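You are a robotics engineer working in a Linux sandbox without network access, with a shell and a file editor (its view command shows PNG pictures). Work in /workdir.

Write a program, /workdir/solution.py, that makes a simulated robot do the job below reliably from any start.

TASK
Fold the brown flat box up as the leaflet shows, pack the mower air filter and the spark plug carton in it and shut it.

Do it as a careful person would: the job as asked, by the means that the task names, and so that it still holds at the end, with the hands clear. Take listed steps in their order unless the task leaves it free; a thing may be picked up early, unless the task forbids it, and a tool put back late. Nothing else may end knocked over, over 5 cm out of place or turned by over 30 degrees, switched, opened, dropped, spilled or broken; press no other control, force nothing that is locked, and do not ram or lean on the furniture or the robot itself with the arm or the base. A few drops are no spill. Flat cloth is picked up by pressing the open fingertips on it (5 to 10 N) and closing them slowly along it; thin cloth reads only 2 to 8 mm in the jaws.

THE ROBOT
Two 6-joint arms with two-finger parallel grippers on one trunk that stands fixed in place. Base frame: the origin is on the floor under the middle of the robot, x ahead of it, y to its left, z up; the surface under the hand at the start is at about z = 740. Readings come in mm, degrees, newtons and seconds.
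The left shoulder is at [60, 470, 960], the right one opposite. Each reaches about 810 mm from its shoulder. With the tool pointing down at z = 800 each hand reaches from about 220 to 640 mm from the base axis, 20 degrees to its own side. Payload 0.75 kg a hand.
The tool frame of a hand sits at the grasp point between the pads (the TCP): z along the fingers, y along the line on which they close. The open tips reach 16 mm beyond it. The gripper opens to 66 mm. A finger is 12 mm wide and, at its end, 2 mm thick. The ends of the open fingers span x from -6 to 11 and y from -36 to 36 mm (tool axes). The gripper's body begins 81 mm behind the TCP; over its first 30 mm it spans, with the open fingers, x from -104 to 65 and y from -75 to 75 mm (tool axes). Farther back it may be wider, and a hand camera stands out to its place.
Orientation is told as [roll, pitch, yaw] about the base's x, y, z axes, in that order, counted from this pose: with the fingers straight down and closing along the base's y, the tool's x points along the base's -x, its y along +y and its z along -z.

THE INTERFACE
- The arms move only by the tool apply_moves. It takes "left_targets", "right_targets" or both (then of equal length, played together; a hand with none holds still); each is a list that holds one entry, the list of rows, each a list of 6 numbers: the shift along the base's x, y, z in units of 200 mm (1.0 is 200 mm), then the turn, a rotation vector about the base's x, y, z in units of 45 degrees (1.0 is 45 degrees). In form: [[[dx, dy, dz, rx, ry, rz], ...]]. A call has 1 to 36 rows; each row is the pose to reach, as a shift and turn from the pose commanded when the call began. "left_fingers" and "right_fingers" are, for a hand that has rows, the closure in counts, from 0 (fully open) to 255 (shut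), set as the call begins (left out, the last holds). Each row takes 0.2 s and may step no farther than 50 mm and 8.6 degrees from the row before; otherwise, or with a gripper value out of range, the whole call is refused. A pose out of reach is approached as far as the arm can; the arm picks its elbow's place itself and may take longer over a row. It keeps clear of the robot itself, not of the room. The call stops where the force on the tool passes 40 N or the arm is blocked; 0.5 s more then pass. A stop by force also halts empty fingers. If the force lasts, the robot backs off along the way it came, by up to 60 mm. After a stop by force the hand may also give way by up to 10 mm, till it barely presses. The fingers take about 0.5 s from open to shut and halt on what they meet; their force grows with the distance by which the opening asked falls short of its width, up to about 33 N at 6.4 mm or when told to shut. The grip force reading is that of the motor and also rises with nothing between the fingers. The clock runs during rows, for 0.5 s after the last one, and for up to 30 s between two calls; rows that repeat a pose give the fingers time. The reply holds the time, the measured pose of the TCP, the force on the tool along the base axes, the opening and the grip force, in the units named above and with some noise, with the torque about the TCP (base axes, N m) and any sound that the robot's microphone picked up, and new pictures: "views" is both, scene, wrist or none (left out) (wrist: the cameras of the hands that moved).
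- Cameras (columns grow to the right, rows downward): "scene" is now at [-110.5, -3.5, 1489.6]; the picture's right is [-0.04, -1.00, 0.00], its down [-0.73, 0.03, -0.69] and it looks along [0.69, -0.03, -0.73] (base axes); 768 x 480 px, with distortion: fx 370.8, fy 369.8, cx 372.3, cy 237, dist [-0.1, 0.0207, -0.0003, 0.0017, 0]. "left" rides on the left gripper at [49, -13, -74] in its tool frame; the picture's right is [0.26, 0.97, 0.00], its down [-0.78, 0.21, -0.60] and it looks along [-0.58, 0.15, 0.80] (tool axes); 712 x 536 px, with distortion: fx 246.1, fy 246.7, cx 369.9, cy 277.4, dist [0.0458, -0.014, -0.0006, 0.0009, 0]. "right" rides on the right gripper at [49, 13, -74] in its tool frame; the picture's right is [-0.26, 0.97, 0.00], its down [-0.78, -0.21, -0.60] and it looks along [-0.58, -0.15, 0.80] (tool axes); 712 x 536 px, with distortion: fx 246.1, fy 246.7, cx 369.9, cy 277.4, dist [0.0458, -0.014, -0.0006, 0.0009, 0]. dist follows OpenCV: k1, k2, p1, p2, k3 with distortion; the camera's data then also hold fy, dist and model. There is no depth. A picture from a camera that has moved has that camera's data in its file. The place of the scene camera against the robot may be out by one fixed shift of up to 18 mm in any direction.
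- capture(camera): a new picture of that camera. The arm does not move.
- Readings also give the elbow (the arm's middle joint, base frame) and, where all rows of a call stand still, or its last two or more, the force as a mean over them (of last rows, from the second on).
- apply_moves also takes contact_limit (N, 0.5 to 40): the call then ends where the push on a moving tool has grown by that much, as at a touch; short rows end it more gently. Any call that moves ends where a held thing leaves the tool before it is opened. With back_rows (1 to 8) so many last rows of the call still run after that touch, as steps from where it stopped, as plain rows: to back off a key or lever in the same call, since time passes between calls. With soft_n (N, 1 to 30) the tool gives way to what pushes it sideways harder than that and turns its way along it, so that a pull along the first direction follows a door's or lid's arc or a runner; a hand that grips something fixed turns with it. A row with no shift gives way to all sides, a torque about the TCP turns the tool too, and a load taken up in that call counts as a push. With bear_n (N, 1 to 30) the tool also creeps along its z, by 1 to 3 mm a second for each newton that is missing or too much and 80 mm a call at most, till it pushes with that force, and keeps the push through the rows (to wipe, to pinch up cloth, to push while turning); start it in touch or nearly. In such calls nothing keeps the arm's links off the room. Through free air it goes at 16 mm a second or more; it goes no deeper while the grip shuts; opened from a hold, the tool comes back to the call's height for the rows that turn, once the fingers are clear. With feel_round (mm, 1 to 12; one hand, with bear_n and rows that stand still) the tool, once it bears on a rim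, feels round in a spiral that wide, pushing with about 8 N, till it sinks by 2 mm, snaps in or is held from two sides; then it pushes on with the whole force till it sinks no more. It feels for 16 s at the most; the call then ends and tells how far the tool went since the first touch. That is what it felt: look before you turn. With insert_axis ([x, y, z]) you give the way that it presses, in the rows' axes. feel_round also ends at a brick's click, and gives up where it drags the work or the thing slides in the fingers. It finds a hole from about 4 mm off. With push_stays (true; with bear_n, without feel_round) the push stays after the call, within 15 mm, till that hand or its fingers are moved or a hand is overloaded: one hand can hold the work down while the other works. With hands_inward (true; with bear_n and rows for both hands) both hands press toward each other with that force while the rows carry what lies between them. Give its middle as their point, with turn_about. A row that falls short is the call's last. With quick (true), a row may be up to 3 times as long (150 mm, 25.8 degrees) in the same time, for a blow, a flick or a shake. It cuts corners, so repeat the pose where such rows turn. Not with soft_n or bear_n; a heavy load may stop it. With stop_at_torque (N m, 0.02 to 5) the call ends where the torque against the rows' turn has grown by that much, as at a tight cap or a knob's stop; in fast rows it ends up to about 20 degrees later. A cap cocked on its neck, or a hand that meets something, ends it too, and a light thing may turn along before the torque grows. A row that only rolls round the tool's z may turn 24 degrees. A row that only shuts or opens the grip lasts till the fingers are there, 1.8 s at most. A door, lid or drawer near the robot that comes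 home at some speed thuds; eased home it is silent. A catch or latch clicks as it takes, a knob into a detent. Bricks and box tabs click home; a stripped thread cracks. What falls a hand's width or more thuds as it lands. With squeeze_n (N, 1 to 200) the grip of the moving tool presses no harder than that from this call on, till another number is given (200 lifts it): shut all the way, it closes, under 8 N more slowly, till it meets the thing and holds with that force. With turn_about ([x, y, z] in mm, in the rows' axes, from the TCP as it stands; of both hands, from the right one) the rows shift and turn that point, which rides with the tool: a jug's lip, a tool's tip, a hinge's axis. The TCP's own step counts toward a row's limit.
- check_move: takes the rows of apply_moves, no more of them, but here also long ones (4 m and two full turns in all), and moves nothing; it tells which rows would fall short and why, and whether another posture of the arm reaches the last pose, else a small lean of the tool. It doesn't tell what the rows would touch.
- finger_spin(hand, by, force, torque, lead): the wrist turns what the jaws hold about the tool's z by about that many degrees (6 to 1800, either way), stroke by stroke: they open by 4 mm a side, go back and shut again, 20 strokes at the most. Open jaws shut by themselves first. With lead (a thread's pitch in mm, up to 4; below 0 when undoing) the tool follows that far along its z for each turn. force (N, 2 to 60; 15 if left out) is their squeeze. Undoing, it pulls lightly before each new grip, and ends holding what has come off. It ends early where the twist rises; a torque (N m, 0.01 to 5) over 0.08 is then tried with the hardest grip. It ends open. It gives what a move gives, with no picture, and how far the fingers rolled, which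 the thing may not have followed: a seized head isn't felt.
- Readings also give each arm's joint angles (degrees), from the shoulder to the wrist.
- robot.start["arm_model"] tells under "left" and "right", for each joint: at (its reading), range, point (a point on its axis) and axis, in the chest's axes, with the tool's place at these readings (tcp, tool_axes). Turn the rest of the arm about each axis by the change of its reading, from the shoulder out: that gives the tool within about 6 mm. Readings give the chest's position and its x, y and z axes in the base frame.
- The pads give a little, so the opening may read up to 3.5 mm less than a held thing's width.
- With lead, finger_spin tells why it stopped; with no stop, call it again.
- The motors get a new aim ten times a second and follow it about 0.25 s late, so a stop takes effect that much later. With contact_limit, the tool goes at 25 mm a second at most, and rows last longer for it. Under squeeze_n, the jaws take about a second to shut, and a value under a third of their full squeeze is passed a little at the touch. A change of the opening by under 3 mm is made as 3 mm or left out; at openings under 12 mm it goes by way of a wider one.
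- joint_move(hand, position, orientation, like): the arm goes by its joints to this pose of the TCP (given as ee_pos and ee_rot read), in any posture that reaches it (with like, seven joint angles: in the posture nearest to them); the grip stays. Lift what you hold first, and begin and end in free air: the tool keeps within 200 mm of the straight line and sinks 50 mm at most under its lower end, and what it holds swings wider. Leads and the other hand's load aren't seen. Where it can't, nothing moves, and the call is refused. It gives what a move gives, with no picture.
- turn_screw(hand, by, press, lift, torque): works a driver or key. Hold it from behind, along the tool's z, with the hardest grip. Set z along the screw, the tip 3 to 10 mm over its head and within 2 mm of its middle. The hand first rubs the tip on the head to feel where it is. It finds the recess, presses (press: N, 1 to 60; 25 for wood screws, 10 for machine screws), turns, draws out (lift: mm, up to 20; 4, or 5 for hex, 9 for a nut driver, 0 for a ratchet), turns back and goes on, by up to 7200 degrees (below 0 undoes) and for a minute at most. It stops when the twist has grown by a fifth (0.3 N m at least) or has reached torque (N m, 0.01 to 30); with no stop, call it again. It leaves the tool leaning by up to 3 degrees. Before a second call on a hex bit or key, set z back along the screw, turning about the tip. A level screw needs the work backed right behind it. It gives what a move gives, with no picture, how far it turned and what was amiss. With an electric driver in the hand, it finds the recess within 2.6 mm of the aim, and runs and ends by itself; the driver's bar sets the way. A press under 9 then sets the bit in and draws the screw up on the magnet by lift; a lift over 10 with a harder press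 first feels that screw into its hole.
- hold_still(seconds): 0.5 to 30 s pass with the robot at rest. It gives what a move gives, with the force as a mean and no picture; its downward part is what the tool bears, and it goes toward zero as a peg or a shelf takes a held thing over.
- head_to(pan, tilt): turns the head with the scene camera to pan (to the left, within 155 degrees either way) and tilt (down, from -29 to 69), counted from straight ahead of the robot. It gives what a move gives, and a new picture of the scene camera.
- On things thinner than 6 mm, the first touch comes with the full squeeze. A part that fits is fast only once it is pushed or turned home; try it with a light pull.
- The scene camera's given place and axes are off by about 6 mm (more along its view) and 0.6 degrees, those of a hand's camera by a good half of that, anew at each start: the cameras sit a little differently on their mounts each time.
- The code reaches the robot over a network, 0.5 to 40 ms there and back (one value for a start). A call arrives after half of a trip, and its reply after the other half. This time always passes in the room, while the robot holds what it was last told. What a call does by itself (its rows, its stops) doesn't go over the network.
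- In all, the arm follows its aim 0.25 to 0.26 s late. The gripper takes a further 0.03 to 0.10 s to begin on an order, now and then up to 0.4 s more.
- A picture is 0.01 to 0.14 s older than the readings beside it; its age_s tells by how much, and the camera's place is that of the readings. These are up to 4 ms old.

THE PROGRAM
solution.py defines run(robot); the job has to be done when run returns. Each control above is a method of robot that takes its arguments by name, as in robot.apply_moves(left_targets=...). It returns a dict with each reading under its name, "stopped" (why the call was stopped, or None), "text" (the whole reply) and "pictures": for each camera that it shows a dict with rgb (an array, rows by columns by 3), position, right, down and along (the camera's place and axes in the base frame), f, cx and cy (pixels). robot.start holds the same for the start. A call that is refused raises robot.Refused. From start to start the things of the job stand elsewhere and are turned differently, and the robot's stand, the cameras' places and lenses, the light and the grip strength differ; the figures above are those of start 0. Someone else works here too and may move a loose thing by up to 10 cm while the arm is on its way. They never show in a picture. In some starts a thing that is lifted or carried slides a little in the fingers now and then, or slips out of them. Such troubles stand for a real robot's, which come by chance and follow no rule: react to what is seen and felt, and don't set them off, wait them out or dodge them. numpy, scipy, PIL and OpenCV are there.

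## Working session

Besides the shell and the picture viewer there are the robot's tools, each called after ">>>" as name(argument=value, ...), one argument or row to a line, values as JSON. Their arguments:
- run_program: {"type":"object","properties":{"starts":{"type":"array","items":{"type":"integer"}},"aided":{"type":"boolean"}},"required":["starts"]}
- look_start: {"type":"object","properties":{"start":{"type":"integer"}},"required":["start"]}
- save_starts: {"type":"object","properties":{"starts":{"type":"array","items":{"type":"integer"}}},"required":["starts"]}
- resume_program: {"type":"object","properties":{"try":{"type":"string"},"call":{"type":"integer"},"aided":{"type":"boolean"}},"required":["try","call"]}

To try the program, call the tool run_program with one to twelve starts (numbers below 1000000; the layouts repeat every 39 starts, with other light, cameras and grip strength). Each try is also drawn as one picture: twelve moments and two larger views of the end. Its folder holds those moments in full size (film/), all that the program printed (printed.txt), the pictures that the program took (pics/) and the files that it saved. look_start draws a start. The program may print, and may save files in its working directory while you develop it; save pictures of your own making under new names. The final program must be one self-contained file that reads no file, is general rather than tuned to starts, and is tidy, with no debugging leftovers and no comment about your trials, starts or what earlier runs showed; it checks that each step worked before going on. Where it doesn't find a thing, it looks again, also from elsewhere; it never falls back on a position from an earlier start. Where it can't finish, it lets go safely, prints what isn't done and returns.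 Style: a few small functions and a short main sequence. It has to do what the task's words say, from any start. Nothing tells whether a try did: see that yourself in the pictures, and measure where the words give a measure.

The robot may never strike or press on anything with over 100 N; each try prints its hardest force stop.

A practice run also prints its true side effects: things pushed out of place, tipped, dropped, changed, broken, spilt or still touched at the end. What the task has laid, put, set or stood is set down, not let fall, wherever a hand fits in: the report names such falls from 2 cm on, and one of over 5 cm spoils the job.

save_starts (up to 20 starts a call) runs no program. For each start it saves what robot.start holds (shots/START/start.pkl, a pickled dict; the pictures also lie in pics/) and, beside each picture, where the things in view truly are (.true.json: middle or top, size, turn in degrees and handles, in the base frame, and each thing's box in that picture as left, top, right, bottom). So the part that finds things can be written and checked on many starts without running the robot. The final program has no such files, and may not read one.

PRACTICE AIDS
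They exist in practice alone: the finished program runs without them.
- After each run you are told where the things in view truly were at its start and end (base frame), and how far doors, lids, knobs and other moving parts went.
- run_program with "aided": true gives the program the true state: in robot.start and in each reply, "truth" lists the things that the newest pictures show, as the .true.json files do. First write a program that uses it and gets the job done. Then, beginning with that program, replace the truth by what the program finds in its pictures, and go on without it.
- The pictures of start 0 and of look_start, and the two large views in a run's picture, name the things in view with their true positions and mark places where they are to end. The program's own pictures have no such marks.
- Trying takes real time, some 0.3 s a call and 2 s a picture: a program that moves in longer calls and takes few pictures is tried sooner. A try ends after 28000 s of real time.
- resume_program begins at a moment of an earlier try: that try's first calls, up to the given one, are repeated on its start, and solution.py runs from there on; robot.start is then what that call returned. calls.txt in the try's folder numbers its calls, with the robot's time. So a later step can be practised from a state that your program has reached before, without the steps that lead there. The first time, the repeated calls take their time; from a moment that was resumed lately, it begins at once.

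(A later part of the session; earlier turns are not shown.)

View /workdir/tmp/v.png

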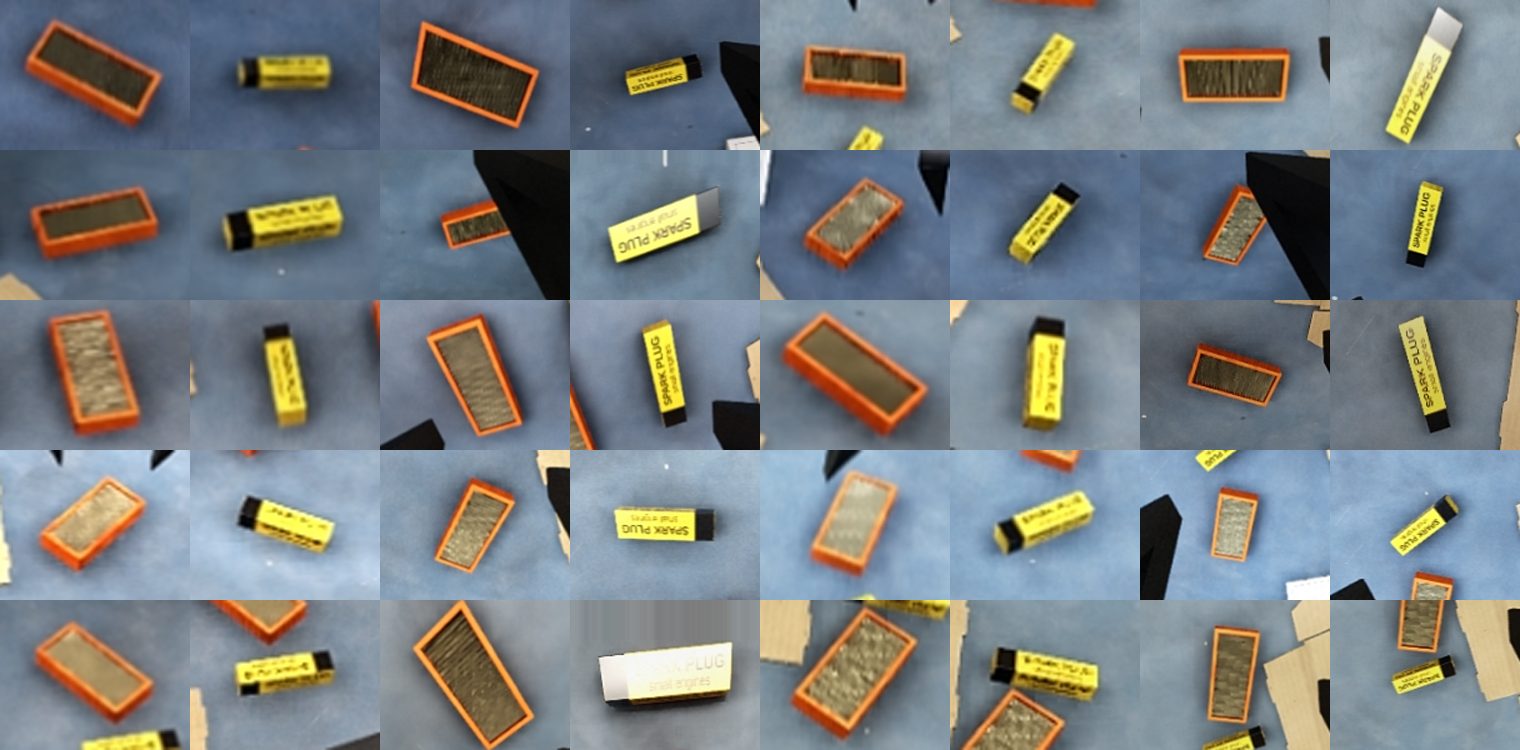

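```bash
cd /workdir && cat dev/e13.py dev/e26.py; python3 - <<'E'
import json
for s in (4,5,11,30,34,26,31,6):
    for t in json.load(open(f'shots/{s}/pics/000_scene.true.json'))['things']:
        if t['name']=='leaflet': print(s,t)
E
grep -n "e13\|hold_down" -r dev/e*.py | head; cut -c1-200 runs/043_start4/log.txt | head -60
```

```text
def main(rig):
    load_state(rig,'/workdir/runs/022_start4/state_a.pkl')
    for k in range(5):
        a=rig.belief['side+']
        if a<8: pinch(rig,'left','side+',0,1,49.2,a,11,18,16,10)
        else: pinch(rig,'left','side+',0,1,49.2,a,min(25,57-49.2*cosd(a)),52,11,15,22)
        w=rig.arms['left'].opening
        if w<12: save_state(rig,'grip')
        release(rig,'left',1)
        watch(rig,'left',['side+'],np.arange(0,100,3.))
        cl(rig,'left')
        if w<12 and a>8: break
    save_state(rig,'b')
def main(rig):
    load_state(rig,'/workdir/runs/043_start4/state_j.pkl')
    for arm in rig.arms.values(): arm.read(rig.robot.start);arm.restart()
    rig.belief.expect('flap',33,1)
    o=peek(rig);cheat(rig,o);cl(rig,'scene')
    watch(rig,'left')
    pinch(rig,'flap',0,40.8,64)
    rig.belief.expect('flap',62,1)
    watch(rig,'left');o=peek(rig);cheat(rig,o)
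    raise_lid(rig)
    o=peek(rig);cheat(rig,o);save_state(rig,'l')
    shut_lid(rig)
4 {'name': 'leaflet', 'centre': [635.0, 157.0, 873.0], 'size': [420.0, 193.0, 265.0], 'yaw': -86.0, 'tilt': 0, 'foot_top_z': [740.0, 1005.0], 'box': [207, 111, 389, 239]}
5 {'name': 'leaflet', 'centre': [640.0, 102.0, 873.0], 'size': [420.0, 193.0, 265.0], 'yaw': -94.0, 'tilt': 0, 'foot_top_z': [740.0, 1005.0], 'box': [198, 74, 389, 206]}
11 {'name': 'leaflet', 'centre': [610.0, 28.0, 873.0], 'size': [420.0, 193.0, 265.0], 'yaw': -88.0, 'tilt': 0, 'foot_top_z': [740.0, 1005.0], 'box': [151, 35, 368, 219]}
30 {'name': 'leaflet', 'centre': [635.0, 277.0, 873.0], 'size': [420.0, 193.0, 265.0], 'yaw': -93.0, 'tilt': 0, 'foot_top_z': [740.0, 1005.0], 'box': [338, 48, 535, 212]}
34 {'name': 'leaflet', 'centre': [624.0, 62.0, 873.0], 'size': [420.0, 193.0, 265.0], 'yaw': -93.0, 'tilt': 0, 'foot_top_z': [740.0, 1005.0], 'box': [96, 8, 327, 183]}
26 {'name': 'leaflet', 'centre': [651.0, 261.0, 873.0], 'size': [420.0, 193.0, 265.0], 'yaw': -90.0, 'tilt': 0, 'foot_top_z': [740.0, 1005.0], 'box': [300, 48, 493, 196]}
31 {'name': 'leaflet', 'centre': [671.0, 186.0, 873.0], 'size': [420.0, 193.0, 265.0], 'yaw': -101.0, 'tilt': 0, 'foot_top_z': [740.0, 1005.0], 'box': [258, -27, 430, 100]}
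6 {'name': 'leaflet', 'centre': [663.0, 208.0, 873.0], 'size': [420.0, 193.0, 265.0], 'yaw': -92.0, 'tilt': 0, 'foot_top_z': [740.0, 1005.0], 'box': [260, 74, 424, 206]}
dev/e17.py:3:    hold_down(rig, 'left', (0, 35), 45, 20)
l tips [52.   1.2 34.8] [-11.2   1.4  37.8] z [ -2.7  -0.3 -57.2] err [ 1.2 -2.4  6.4] P 0 F [-2.  1.  3.] w 63.2 0.0 t 825.4
l tips [51.3  2.3  4. ] [-11.8   2.    7.3] z [ -3.   -0.2 -57.2] err [ 0.7 -1.6 -0.3] P 0 F [-1.  0.  2.] w 63.2 0.0 t 826.9
l tips [52.7  2.1 -0.6] [-10.4   1.8   2.4] z [ -2.8  -0.3 -57.2] err [ 2.  -1.7  1. ] P 0 F [ 3. -3. 14.] w 63.2 0.1 t 828.0
l tips [52.6  1.9 -0.6] [-10.5   1.7   2.4] z [ -2.7  -0.2 -57.2] err [ 1.9 -2.   1. ] P 24 F [-3. -2. 29.] w 63.2 0.2 t 829.7
l tips [43.3  2.4  0.2] [-7.6  2.2  2.4] z [ -2.5  -0.2 -57.2] err [ 3.1 -1.4  1.2] P 24 F [ 5. -1. 18.] w 50.9 10.6 t 830.8
l tips [38.8  3.3 18.2] [-7.8  3.2  2.7] z [ 18.1  -0.1 -54.4] err [ 5.6 -0.5  1.2] P 24 F [11. -3. 24.] w 49.1 14.5 t 833.0
PEEK 0 last 8.0 833.0 [386.0, 108.0, 742.0] 2 t0 rim=81.4 inner=97.6 flap=0.4 side+=88.9 back ear+=88.6 wing+=101.6 side-=88.9 front ear-=89.6 back ear-=89.1 wing-=27.2
l tips [31.4  4.6 15.6] [-7.4  4.6  3.3] z [ 17.4   0.2 -54.6] err [ 0.9  0.8 -0.2] P 7 F [0. 0. 3.] w 40.7 0.1 t 838.0
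l tips [47.6  6.  19.1] [-15.9   5.6   3. ] z [ 14.1   0.7 -55.5] err [-3.7  1.9  0.5] P 7 F [-6.  3.  5.] w 65.5 0.0 t 839.3
l tips [51.   4.9 36.9] [-12.5   4.5  20.2] z [ 14.6   0.  -55.4] err [-0.5  0.9 -2. ] P 0 F [-1.  1. -5.] w 65.7 0.1 t 840.8
l tips [ 48.3   7.4 113.7] [-17.4   7.5 115.1] z [ -1.2   0.6 -57.3] err [-5.3  3.5  5.9] P 0 F [-4.  2. -2.] w 65.7 0.1 t 843.0
scan ['wing-'] 0:0 3:0 6:0 9:0 12:0 15:-0 18:-4
LOOK 1 left 191 (524, 0.49412844828945757) [395.1 105.2   0.5] front=87 rim=81 inner=98 side+=89 front ear+=90 back ear+=89 wing+=102 side-=89 front ear-=90 back ear-=89 | TRUE [394.0, 106.0, 742.0] 1
  cheat 189 [395.  105.6   0.5]
l tips [51.8  1.3 29.1] [-13.9   1.7  29.7] z [ -0.5   0.  -57.3] err [ 2.2 -2.3 -1.5] P 0 F [-2.  1.  4.] w 65.7 0.1 t 845.8
l tips [50.  3.  7.] [-15.7   2.4   8.1] z [ -1.    0.1 -57.3] err [ 0.5 -1.1  0.6] P 0 F [-1.  0.  4.] w 65.7 0.1 t 847.3
l tips [49.7  1.5  1.4] [-15.8   0.9   2.7] z [ -1.1  -0.5 -57.3] err [ 0.4 -2.4  1.1] P 0 F [ 1. -1.  7.] w 65.5 0.0 t 848.4
l tips [49.6  1.6  1.3] [-16.1   0.8   2.6] z [ -1.2  -0.4 -57.3] err [ 0.2 -2.5  1.1] P 21 F [-2. -1. 24.] w 65.7 0.1 t 850.1
l tips [41.1  1.4  1.3] [-13.5   1.1   2.5] z [ -1.2  -0.2 -57.3] err [ 1.7 -2.5  0.9] P 21 F [ 4. -4. 18.] w 54.7 12.0 t 851.2
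l tips [38.5  1.8 13.1] [-13.7   1.5   2.4] z [ 11.6  -0.4 -56.1] err [ 4.4 -2.   0.9] P 21 F [10. -6. 23.] w 53.3 11.1 t 852.9
l tips [32.8  2.2 23.6] [-12.5   2.    3.1] z [ 23.6  -0.3 -52.2] err [ 4.6 -1.6  1.2] P 21 F [10. -4. 22.] w 49.7 10.3 t 854.6
l tips [25.4  2.6 30.8] [-9.4  2.5  4. ] z [ 34.9  -0.3 -45.5] err [ 6.6 -1.2  1.2] P 21 F [13. -4. 24.] w 43.9 10.5 t 856.4
l tips [12.8  5.2 32.5] [-11.3   5.1   4.5] z [ 43.4   0.1 -37.4] err [5.  1.3 0.8] P 21 F [14. -3. 22.] w 36.9 8.5 t 858.1
PEEK 2 last 7.5 858.1 [403.0, 103.0, 742.0] 0 t0 wing-=61.1
l tips [ 8.   6.  32.9] [-15.4   6.    6. ] z [ 43.2   0.3 -37.7] err [1.3 2.1 2.5] P 7 F [ 8. -2.  8.] w 35.6 5.2 t 862.9
l tips [30.8  5.8 26.8] [-17.8   5.5   3.2] z [ 25.    0.4 -51.5] err [-1.9  1.8  0.3] P 7 F [-1. -0. 15.] w 54.0 0.1 t 865.1
l tips [43.9  6.1 18.9] [-19.4   5.8   2.8] z [ 14.2   0.3 -55.5] err [-3.   2.1  0.3] P 7 F [-4.  2.  9.] w 65.3 0.0 t 866.8
l tips [47.1  5.2 35. ] [-16.9   4.7  18.3] z [ 14.5   0.1 -55.4] err [-0.2  1.1 -3.9] P 0 F [-2.  0. -4.] w 66.1 0.1 t 868.3
l tips [ 43.6   6.5 113.8] [-22.5   7.2 115.1] z [ -1.1   0.4 -57.3] err [-5.8  2.9  5.9] P 0 F [-4.  3. -3.] w 66.1 0.1 t 870.4
scan ['wing-'] 27:-6 30:0 33:-1 36:-11
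LOOK 3 left 172 (529, 0.46458466676374127) [412.7 101.1   0.2] front=88 wing-=33 | TRUE [412.0, 102.0, 742.0] 1 t0 wing-=33.0
  cheat 168 [412.7 101.3   0.3]
l tips [46.8  1.9 28.8] [-19.3   1.4  29.7] z [ -0.8  -0.1 -57.3] err [ 3.1 -2.2 -1.7] P 0 F [-2.  2.  3.] w 66.1 0.1 t 873.2
l tips [43.4  3.1  5.3] [-22.7   3.2   6.7] z [ -1.2  -0.  -57.3] err [-0.2 -0.6 -0.9] P 0 F [ 2. -1. -0.] w 66.1 0.2 t 875.6
l tips [42.6  4.2  1.6] [-23.5   4.5   3. ] z [ -1.2   0.  -57.3] err [-0.9  0.5  1.4] P 0 F [ 3. -2.  3.] w 66.1 0.0 t 876.7
l tips [41.6  4.6  1. ] [-24.5   5.    2.6] z [ -1.4   0.1 -57.3] err [-1.9  1.   0.9] P 21 F [-3.  1. 13.] w 66.1 0.0 t 878.5
l tips [34.7  3.8  1.4] [-20.    4.4   2.4] z [ -1.   -0.  -57.3] err [1.1 0.3 0.9] P 21 F [ 7. -1. 18.] w 54.7 8.6 t 879.8
l tips [27.9  4.4 12.8] [-19.3   4.7   3.1] z [ 11.5   0.1 -56.1] err [2.4 0.7 1.1] P 21 F [ 9. -3. 23.] w 48.2 7.4 t 881.5
l tips [15.8  5.1 18.6] [-19.2   5.1   3.2] z [ 23.1   0.1 -52.4] err [ 1.3  1.3 -0.2] P 21 F [11. -4. 25.] w 38.2 0.0 t 883.2
l tips [ 1.5  5.2 19. ] [-19.3   5.2   3.5] z [ 34.1   0.2 -46. ] err [ 0.6  1.4 -1.3] P 21 F [10. -5. 24.] w 25.9 0.1 t 884.9
l tips [-9.5  5.7 13.5] [-19.5   5.7   3.4] z [ 40.7   0.2 -40.3] err [ 1.2  1.9 -1.9] P 21 F [13. -4. 25.] w 14.2 0.1 t 886.9
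PEEK 4 last 11.2 886.9 [410.0, 103.0, 742.0] 1 t0 wing-=136.9
l tips [-14.    6.   14.9] [-24.9   6.    4.1] z [ 40.5   0.4 -40.5] err [-1.4  2.1  1.6] P 7 F [ 5. -2.  5.] w 15.3 1.9 t 901.3
l tips [-1.2  6.4 21.3] [-27.1   6.4   3.4] z [ 32.6   0.5 -47.1] err [-4.3  2.4  0.5] P 7 F [-6.  1.  7.] w 31.5 0.1 t 902.8
l tips [18.6  7.2 25. ] [-31.1   7.2   3.2] z [ 23.    0.6 -52.5] err [-8.1  3.2  0.4] P 7 F [-8.  3.  7.] w 54.2 0.1 t 904.3
l tips [32.6  6.9 18.3] [-31.5   7.    3.1] z [ 13.3   0.9 -55.7] err [-8.4  2.9  0.3] P 7 F [-6.  0.  9.] w 65.9 0.0 t 905.8
l tips [38.4  6.4 33.6] [-25.6   6.3  16.8] z [ 14.5   0.4 -55.4] err [-2.9  2.5 -5.3] P 0 F [-1.  1. -6.] w 66.1 0.0 t 907.3
l tips [ 39.3   6.2 113.3] [-26.8   6.6 114.7] z [ -1.2   0.1 -57.3] err [-3.9  2.6  5.5] P 0 F [-5.  3. -1.] w 66.1 0.1 t 909.5
scan ['wing-'] 78:0
LOOK 5 left 150 (495, 0.4222439021722412) [421.6  99.7   0.5] wing-=79 | TRUE [421.0, 101.0, 742.0] 1 t0 wing-=80.0
  cheat 141 [421.5  99.8   0.6]
l tips [18.9  1.5 29.3] [-36.5   1.5  30. ] z [ -0.7   0.  -57.3] err [ 1.6 -2.3 -1.3] P 0 F [-1.  0.  4.] w 55.4 0.1 t 912.2
l tips [17.2  1.8  6.9] [-38.2   2.    7.7] z [ -0.9  -0.  -57.3] err [-0.1 -1.9  0.3] P 0 F [-1.  1.  2.] w 55.4 0.1 t 913.8
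l tips [15.7  1.9  1.6] [-39.4   1.5   2.9] z [ -1.4  -0.  -57.3] err [-1.2 -2.1  1.3] P 0 F [ 1. -1. 11.] w 55.1 0.0 t 915.1
l tips [16.   1.7  1.7] [-39.4   1.2   2.9] z [ -1.3   0.1 -57.3] err [-1.2 -2.4  1.3] P 21 F [-3.  1. 23.] w 55.4 0.1 t 916.8
l tips [6.  1.6 2. ] [-35.8   1.4   2.9] z [ -1.2   0.2 -57.3] err [ 0.1 -2.3  1.4] P 21 F [-1.  1. 12.] w 41.8 3.6 t 918.0
l tips [-1.1  1.7  9.7] [-35.2   1.6   3. ] z [ 11.    0.1 -56.2] err [ 2.  -2.2  0.8] P 21 F [ 8. -5. 24.] w 34.7 5.2 t 919.7
l tips [-13.3   1.9  13.6] [-35.9   1.8   3.6] z [ 23.3   0.3 -52.4] err [ 0.  -2.   0.2] P 21 F [ 8. -6. 22.] w 24.7 0.9 t 921.9
l tips [-19.4   2.2  15.3] [-36.    2.    3.7] z [ 32.7   0.4 -47. ] err [ 1.2 -1.8  0.3] P 21 F [10. -7. 24.] w 20.2 0.1 t 923.7
PEEK 6 last 21.3 923.7 [419.0, 101.0, 742.0] 1 t0 wing-=150.1
```

```bash
cd /workdir; ls dev; wc -l dev/*.py; cat dev/b.sh; cat dev/base.py
```

```text
b.sh
base.py
c0.py
cal.py
clear.py
dbg.py
dry.py
e1.py
e10.py
e11.py
e12.py
e13.py
e14.py
e15.py
e16.py
e17.py
e18.py
e19.py
e2.py
e20.py
e21.py
e22.py
e23.py
e24.py
e25.py
e26.py
e27.py
e3.py
e4.py
e5.py
e6.py
e7.py
e8.py
e9.py
fold.py
fold_old.py
front.py
geom.py
h1.py
h2.py
l.sh
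lib0.py
lib1.py
lib2.py
mot.py
mot_old.py
oldfit.py
rect.py
rect2.py
shut.py
shut_054.py
t1.py
t10.py
t11.py
t12.py
t13.py
t14.py
t15.py
t16.py
t2.py
t3.py
t4.py
t5.py
t6.py
t7.py
t8.py
t9.py
v.py
view.py
vis.py
   174 dev/base.py
    13 dev/c0.py
    57 dev/cal.py
    25 dev/clear.py
    40 dev/dbg.py
    25 dev/dry.py
    16 dev/e1.py
    28 dev/e10.py
    10 dev/e11.py
    18 dev/e12.py
    13 dev/e13.py
    21 dev/e14.py
     8 dev/e15.py
    14 dev/e16.py
     6 dev/e17.py
    25 dev/e18.py
    15 dev/e19.py
    33 dev/e2.py
    11 dev/e20.py
     9 dev/e21.py
     6 dev/e22.py
     6 dev/e23.py
     8 dev/e24.py
     4 dev/e25.py
    12 dev/e26.py
     4 dev/e27.py
    32 dev/e3.py
    11 dev/e4.py
    24 dev/e5.py
    24 dev/e6.py
    20 dev/e7.py
    26 dev/e8.py
    29 dev/e9.py
   186 dev/fold.py
    97 dev/fold_old.py
    54 dev/front.py
    29 dev/geom.py
    37 dev/h1.py
    12 dev/h2.py
    43 dev/lib0.py
    22 dev/lib1.py
    52 dev/lib2.py
   200 dev/mot.py
   165 dev/mot_old.py
    36 dev/oldfit.py
    18 dev/rect.py
    24 dev/rect2.py
   102 dev/shut.py
   102 dev/shut_054.py
     9 dev/t1.py
    13 dev/t10.py
    13 dev/t11.py
    20 dev/t12.py
    10 dev/t13.py
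    13 dev/t14.py
     9 dev/t15.py
    29 dev/t16.py
    14 dev/t2.py
    16 dev/t3.py
    24 dev/t4.py
    16 dev/t5.py
    42 dev/t6.py
    15 dev/t7.py
    25 dev/t8.py
    16 dev/t9.py
    16 dev/v.py
    16 dev/view.py
   306 dev/vis.py
  2568 total
#!/bin/bash
cd /workdir/dev; cat base.py vis.py mot.py cal.py $(for f in "$@"; do echo $f.py; done) lib2.py > ../solution.py; python3 -c "compile(open('/workdir/solution.py').read(),'s','exec')"
import numpy as np
import cv2
from scipy.optimize import least_squares
from scipy.spatial.transform import Rotation

TABLE = 740.0
CARD = 3.0


# ---------------------------------------------------------------- geometry

def turn(axis, degrees):
    """Rotation matrix about an axis."""
    return from_rotvec(unit(axis) * degrees)


def pose(rotation=np.eye(3), position=(0, 0, 0)):
    frame = np.eye(4)
    frame[:3, :3], frame[:3, 3] = rotation, position
    return frame


def about(point, axis, degrees):
    """The motion that turns about an axis through a point."""
    rotation = turn(axis, degrees)
    return pose(rotation, point - rotation @ point)


def apply(frame, points):
    return np.asarray(points, float) @ frame[:3, :3].T + frame[:3, 3]


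def unit(vector):
    vector = np.asarray(vector, float)
    return vector / np.linalg.norm(vector, axis=-1, keepdims=True)


def rotvec(rotation):
    return Rotation.from_matrix(rotation).as_rotvec(degrees=True)


def from_rotvec(degrees):
    return cv2.Rodrigues(np.radians(np.asarray(degrees, float)))[0]


def between(a, b, share):
    """The pose that lies this share of the way from a to b."""
    rotation = from_rotvec(rotvec(b[:3, :3] @ a[:3, :3].T) * share) @ a[:3, :3]
    return pose(rotation, a[:3, 3] + (b[:3, 3] - a[:3, 3]) * share)


def gap(a, b):
    """Distance and angle between two poses."""
    return np.linalg.norm(a[:3, 3] - b[:3, 3]), np.linalg.norm(rotvec(b[:3, :3] @ a[:3, :3].T))


def shifted(frame, shift):
    return pose(position=shift) @ frame


inv = np.linalg.inv
X, Y, Z = np.eye(3)
TOOL_DOWN = np.diag([-1.0, 1.0, -1.0])


# ---------------------------------------------------------------- the arms' kinematics

UPPER_ARM, UPPER_BEND, FOREARM, HAND = 305.9, 11.3, 300.0, 199.7
JOINT_LOW = np.array([-175.0, -104, 2, -175, -105, -175])
JOINT_HIGH = np.array([175.0, 70, 178, 175, 126, 175])
SIDE = {'left': 1, 'right': -1}


def shoulder(hand):
    return np.array([60.0, 470.0 * SIDE[hand], 960.0])


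def chain(hand, q):
    """Tool pose, and a point and the axis of each joint, at the joint angles q."""
    s = SIDE[hand]
    r1 = turn(Z, -s * q[0])
    elbow = shoulder(hand) + r1 @ turn(Y, q[1] + UPPER_BEND) @ Z * UPPER_ARM
    r3 = r1 @ turn(Y, q[1] + q[2] - 90)
    wrist = elbow + r3 @ X * FOREARM
    r5 = r3 @ turn(X, -s * q[3]) @ turn(Y, q[4])
    r6 = r5 @ turn(X, -s * q[5])
    tool = pose(r6 @ turn(Y, 90), wrist + r6 @ X * HAND)
    points = np.array([shoulder(hand), shoulder(hand), elbow, wrist, wrist, wrist])
    axes = np.array([-s * Z, r1 @ Y, r1 @ Y, -s * r3 @ X, r5 @ Y, -s * r6 @ X])
    return tool, points, axes


def forward(hand, q):
    return chain(hand, q)[0]


def inverse(hand, tool, like=None):
    """Joint angles (elbow up) that reach a tool pose, nearest to `like`; None if it is too far."""
    s = SIDE[hand]
    arm = tool[:3, 3] - tool[:3, 2] * HAND - shoulder(hand)
    reach = np.linalg.norm(arm)
    if reach > UPPER_ARM + FOREARM - 0.01:
        return None
    q1 = -s * np.degrees(np.arctan2(arm[1], arm[0]))
    inner = np.degrees(np.arccos((UPPER_ARM ** 2 + FOREARM ** 2 - reach ** 2) / (2 * UPPER_ARM * FOREARM)))
    lift = np.degrees(np.arcsin(FOREARM * np.sin(np.radians(inner)) / reach))
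    q2 = np.degrees(np.arccos(arm[2] / reach)) - lift - UPPER_BEND
    q3 = 180 - inner + UPPER_BEND
    rest = (turn(Z, -s * q1) @ turn(Y, q2 + q3 - 90)).T @ tool[:3, :3] @ turn(Y, -90)
    q5 = np.degrees(np.arccos(np.clip(rest[0, 0], -1, 1)))
    q4 = -s * np.degrees(np.arctan2(rest[1, 0], -rest[2, 0]))
    q6 = -s * np.degrees(np.arctan2(rest[0, 1], rest[0, 2]))
    options = [np.array([q1, q2, q3, q4, q5, q6]),
               np.array([q1, q2, q3, q4 - 180 * np.sign(q4), -q5, q6 - 180 * np.sign(q6)])]
    if like is None:
        return options[0]
    for q in options:
        q[[3, 5]] += 360 * np.round((like[[3, 5]] - q[[3, 5]]) / 360)
    return min(options, key=lambda q: np.abs(q - like).sum())


def read_pose(reply, hand):
    rotation = Rotation.from_euler('xyz', reply[hand + '_ee_rot'], degrees=True).as_matrix()
    return pose(rotation @ TOOL_DOWN, reply[hand + '_ee_pos'])


def read_joints(reply, hand):
    return np.delete(np.array(reply[hand + '_joint angles'], float), 2)


# ---------------------------------------------------------------- the box

def mirrored(half):
    return half + [(-x, y) for x, y in reversed(half)]


def box_panels():
    """name: (parent, point on the crease, crease axis, outline) in the flat box's frame: the origin is under
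    the middle of the bottom, y points to the lid, and a positive angle folds a panel up."""
    panels = {
        'bottom': (None, (0, 0), X, mirrored([(91.5, -81.5), (91.5, 81.5)])),
        'front': ('bottom', (0, -81.5), -X, mirrored([(93.2, -130.5), (93.2, -87), (91.5, -81.5)])),
        'rim': ('front', (0, -130.5), -X, mirrored([(89, -137.3), (89, -130.5)])),
        'inner': ('rim', (0, -137.3), -X, mirrored([(33, -184.7), (34.7, -187.7), (66.3, -187.7), (68, -184.7),
                                                    (85.7, -184.7), (88.7, -137.3)])),
        'back': ('bottom', (0, 81.5), X, mirrored([(91.5, 81.5), (91.5, 130.5)])),
        'lid': ('back', (0, 130.5), X, mirrored([(88.3, 130.5), (88.3, 283.5)])),
        'flap': ('lid', (0, 283.5), X, mirrored([(82.7, 283.5), (71, 324.3)])),
    }
    for s, tag in ((1, '+'), (-1, '-')):
        def sided(outline):
            return [(s * x, y) for x, y in outline][::s]
        panels['side' + tag] = ('bottom', (s * 91.5, 0), -s * Y,
                                sided([(91.5, -78.3), (140.7, -78.3), (140.7, 78.3), (91.5, 78.3)]))
        panels['front ear' + tag] = ('side' + tag, (0, -78.3), -X,
                                     sided([(95, -138.3), (128.7, -138.3), (138.7, -118.3), (138.7, -78.3), (95, -78.3)]))
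        panels['back ear' + tag] = ('side' + tag, (0, 78.3), X,
                                    sided([(95, 78.3), (138.7, 78.3), (138.7, 114.3), (128.7, 134.3), (95, 134.3)]))
        panels['wing' + tag] = ('lid', (s * 87, 0), -s * Y,
                                sided([(88.3, 136.7), (98, 140), (106, 146), (113, 154), (121, 167), (128.3, 181),
                                       (128.3, 261), (88.3, 276)]))
    return {name: (parent, np.array([*point, CARD / 2]), axis, np.array(outline, float))
            for name, (parent, point, axis, outline) in panels.items()}


PANELS = box_panels()


def panel_frames(folds):
    """For each panel the motion from its flat place to its folded one."""
    frames = {None: np.eye(4)}
    for name, (parent, point, axis, _) in PANELS.items():
        frames[name] = frames[parent] @ about(point, axis, folds.get(name, 0.0))
    return frames
```

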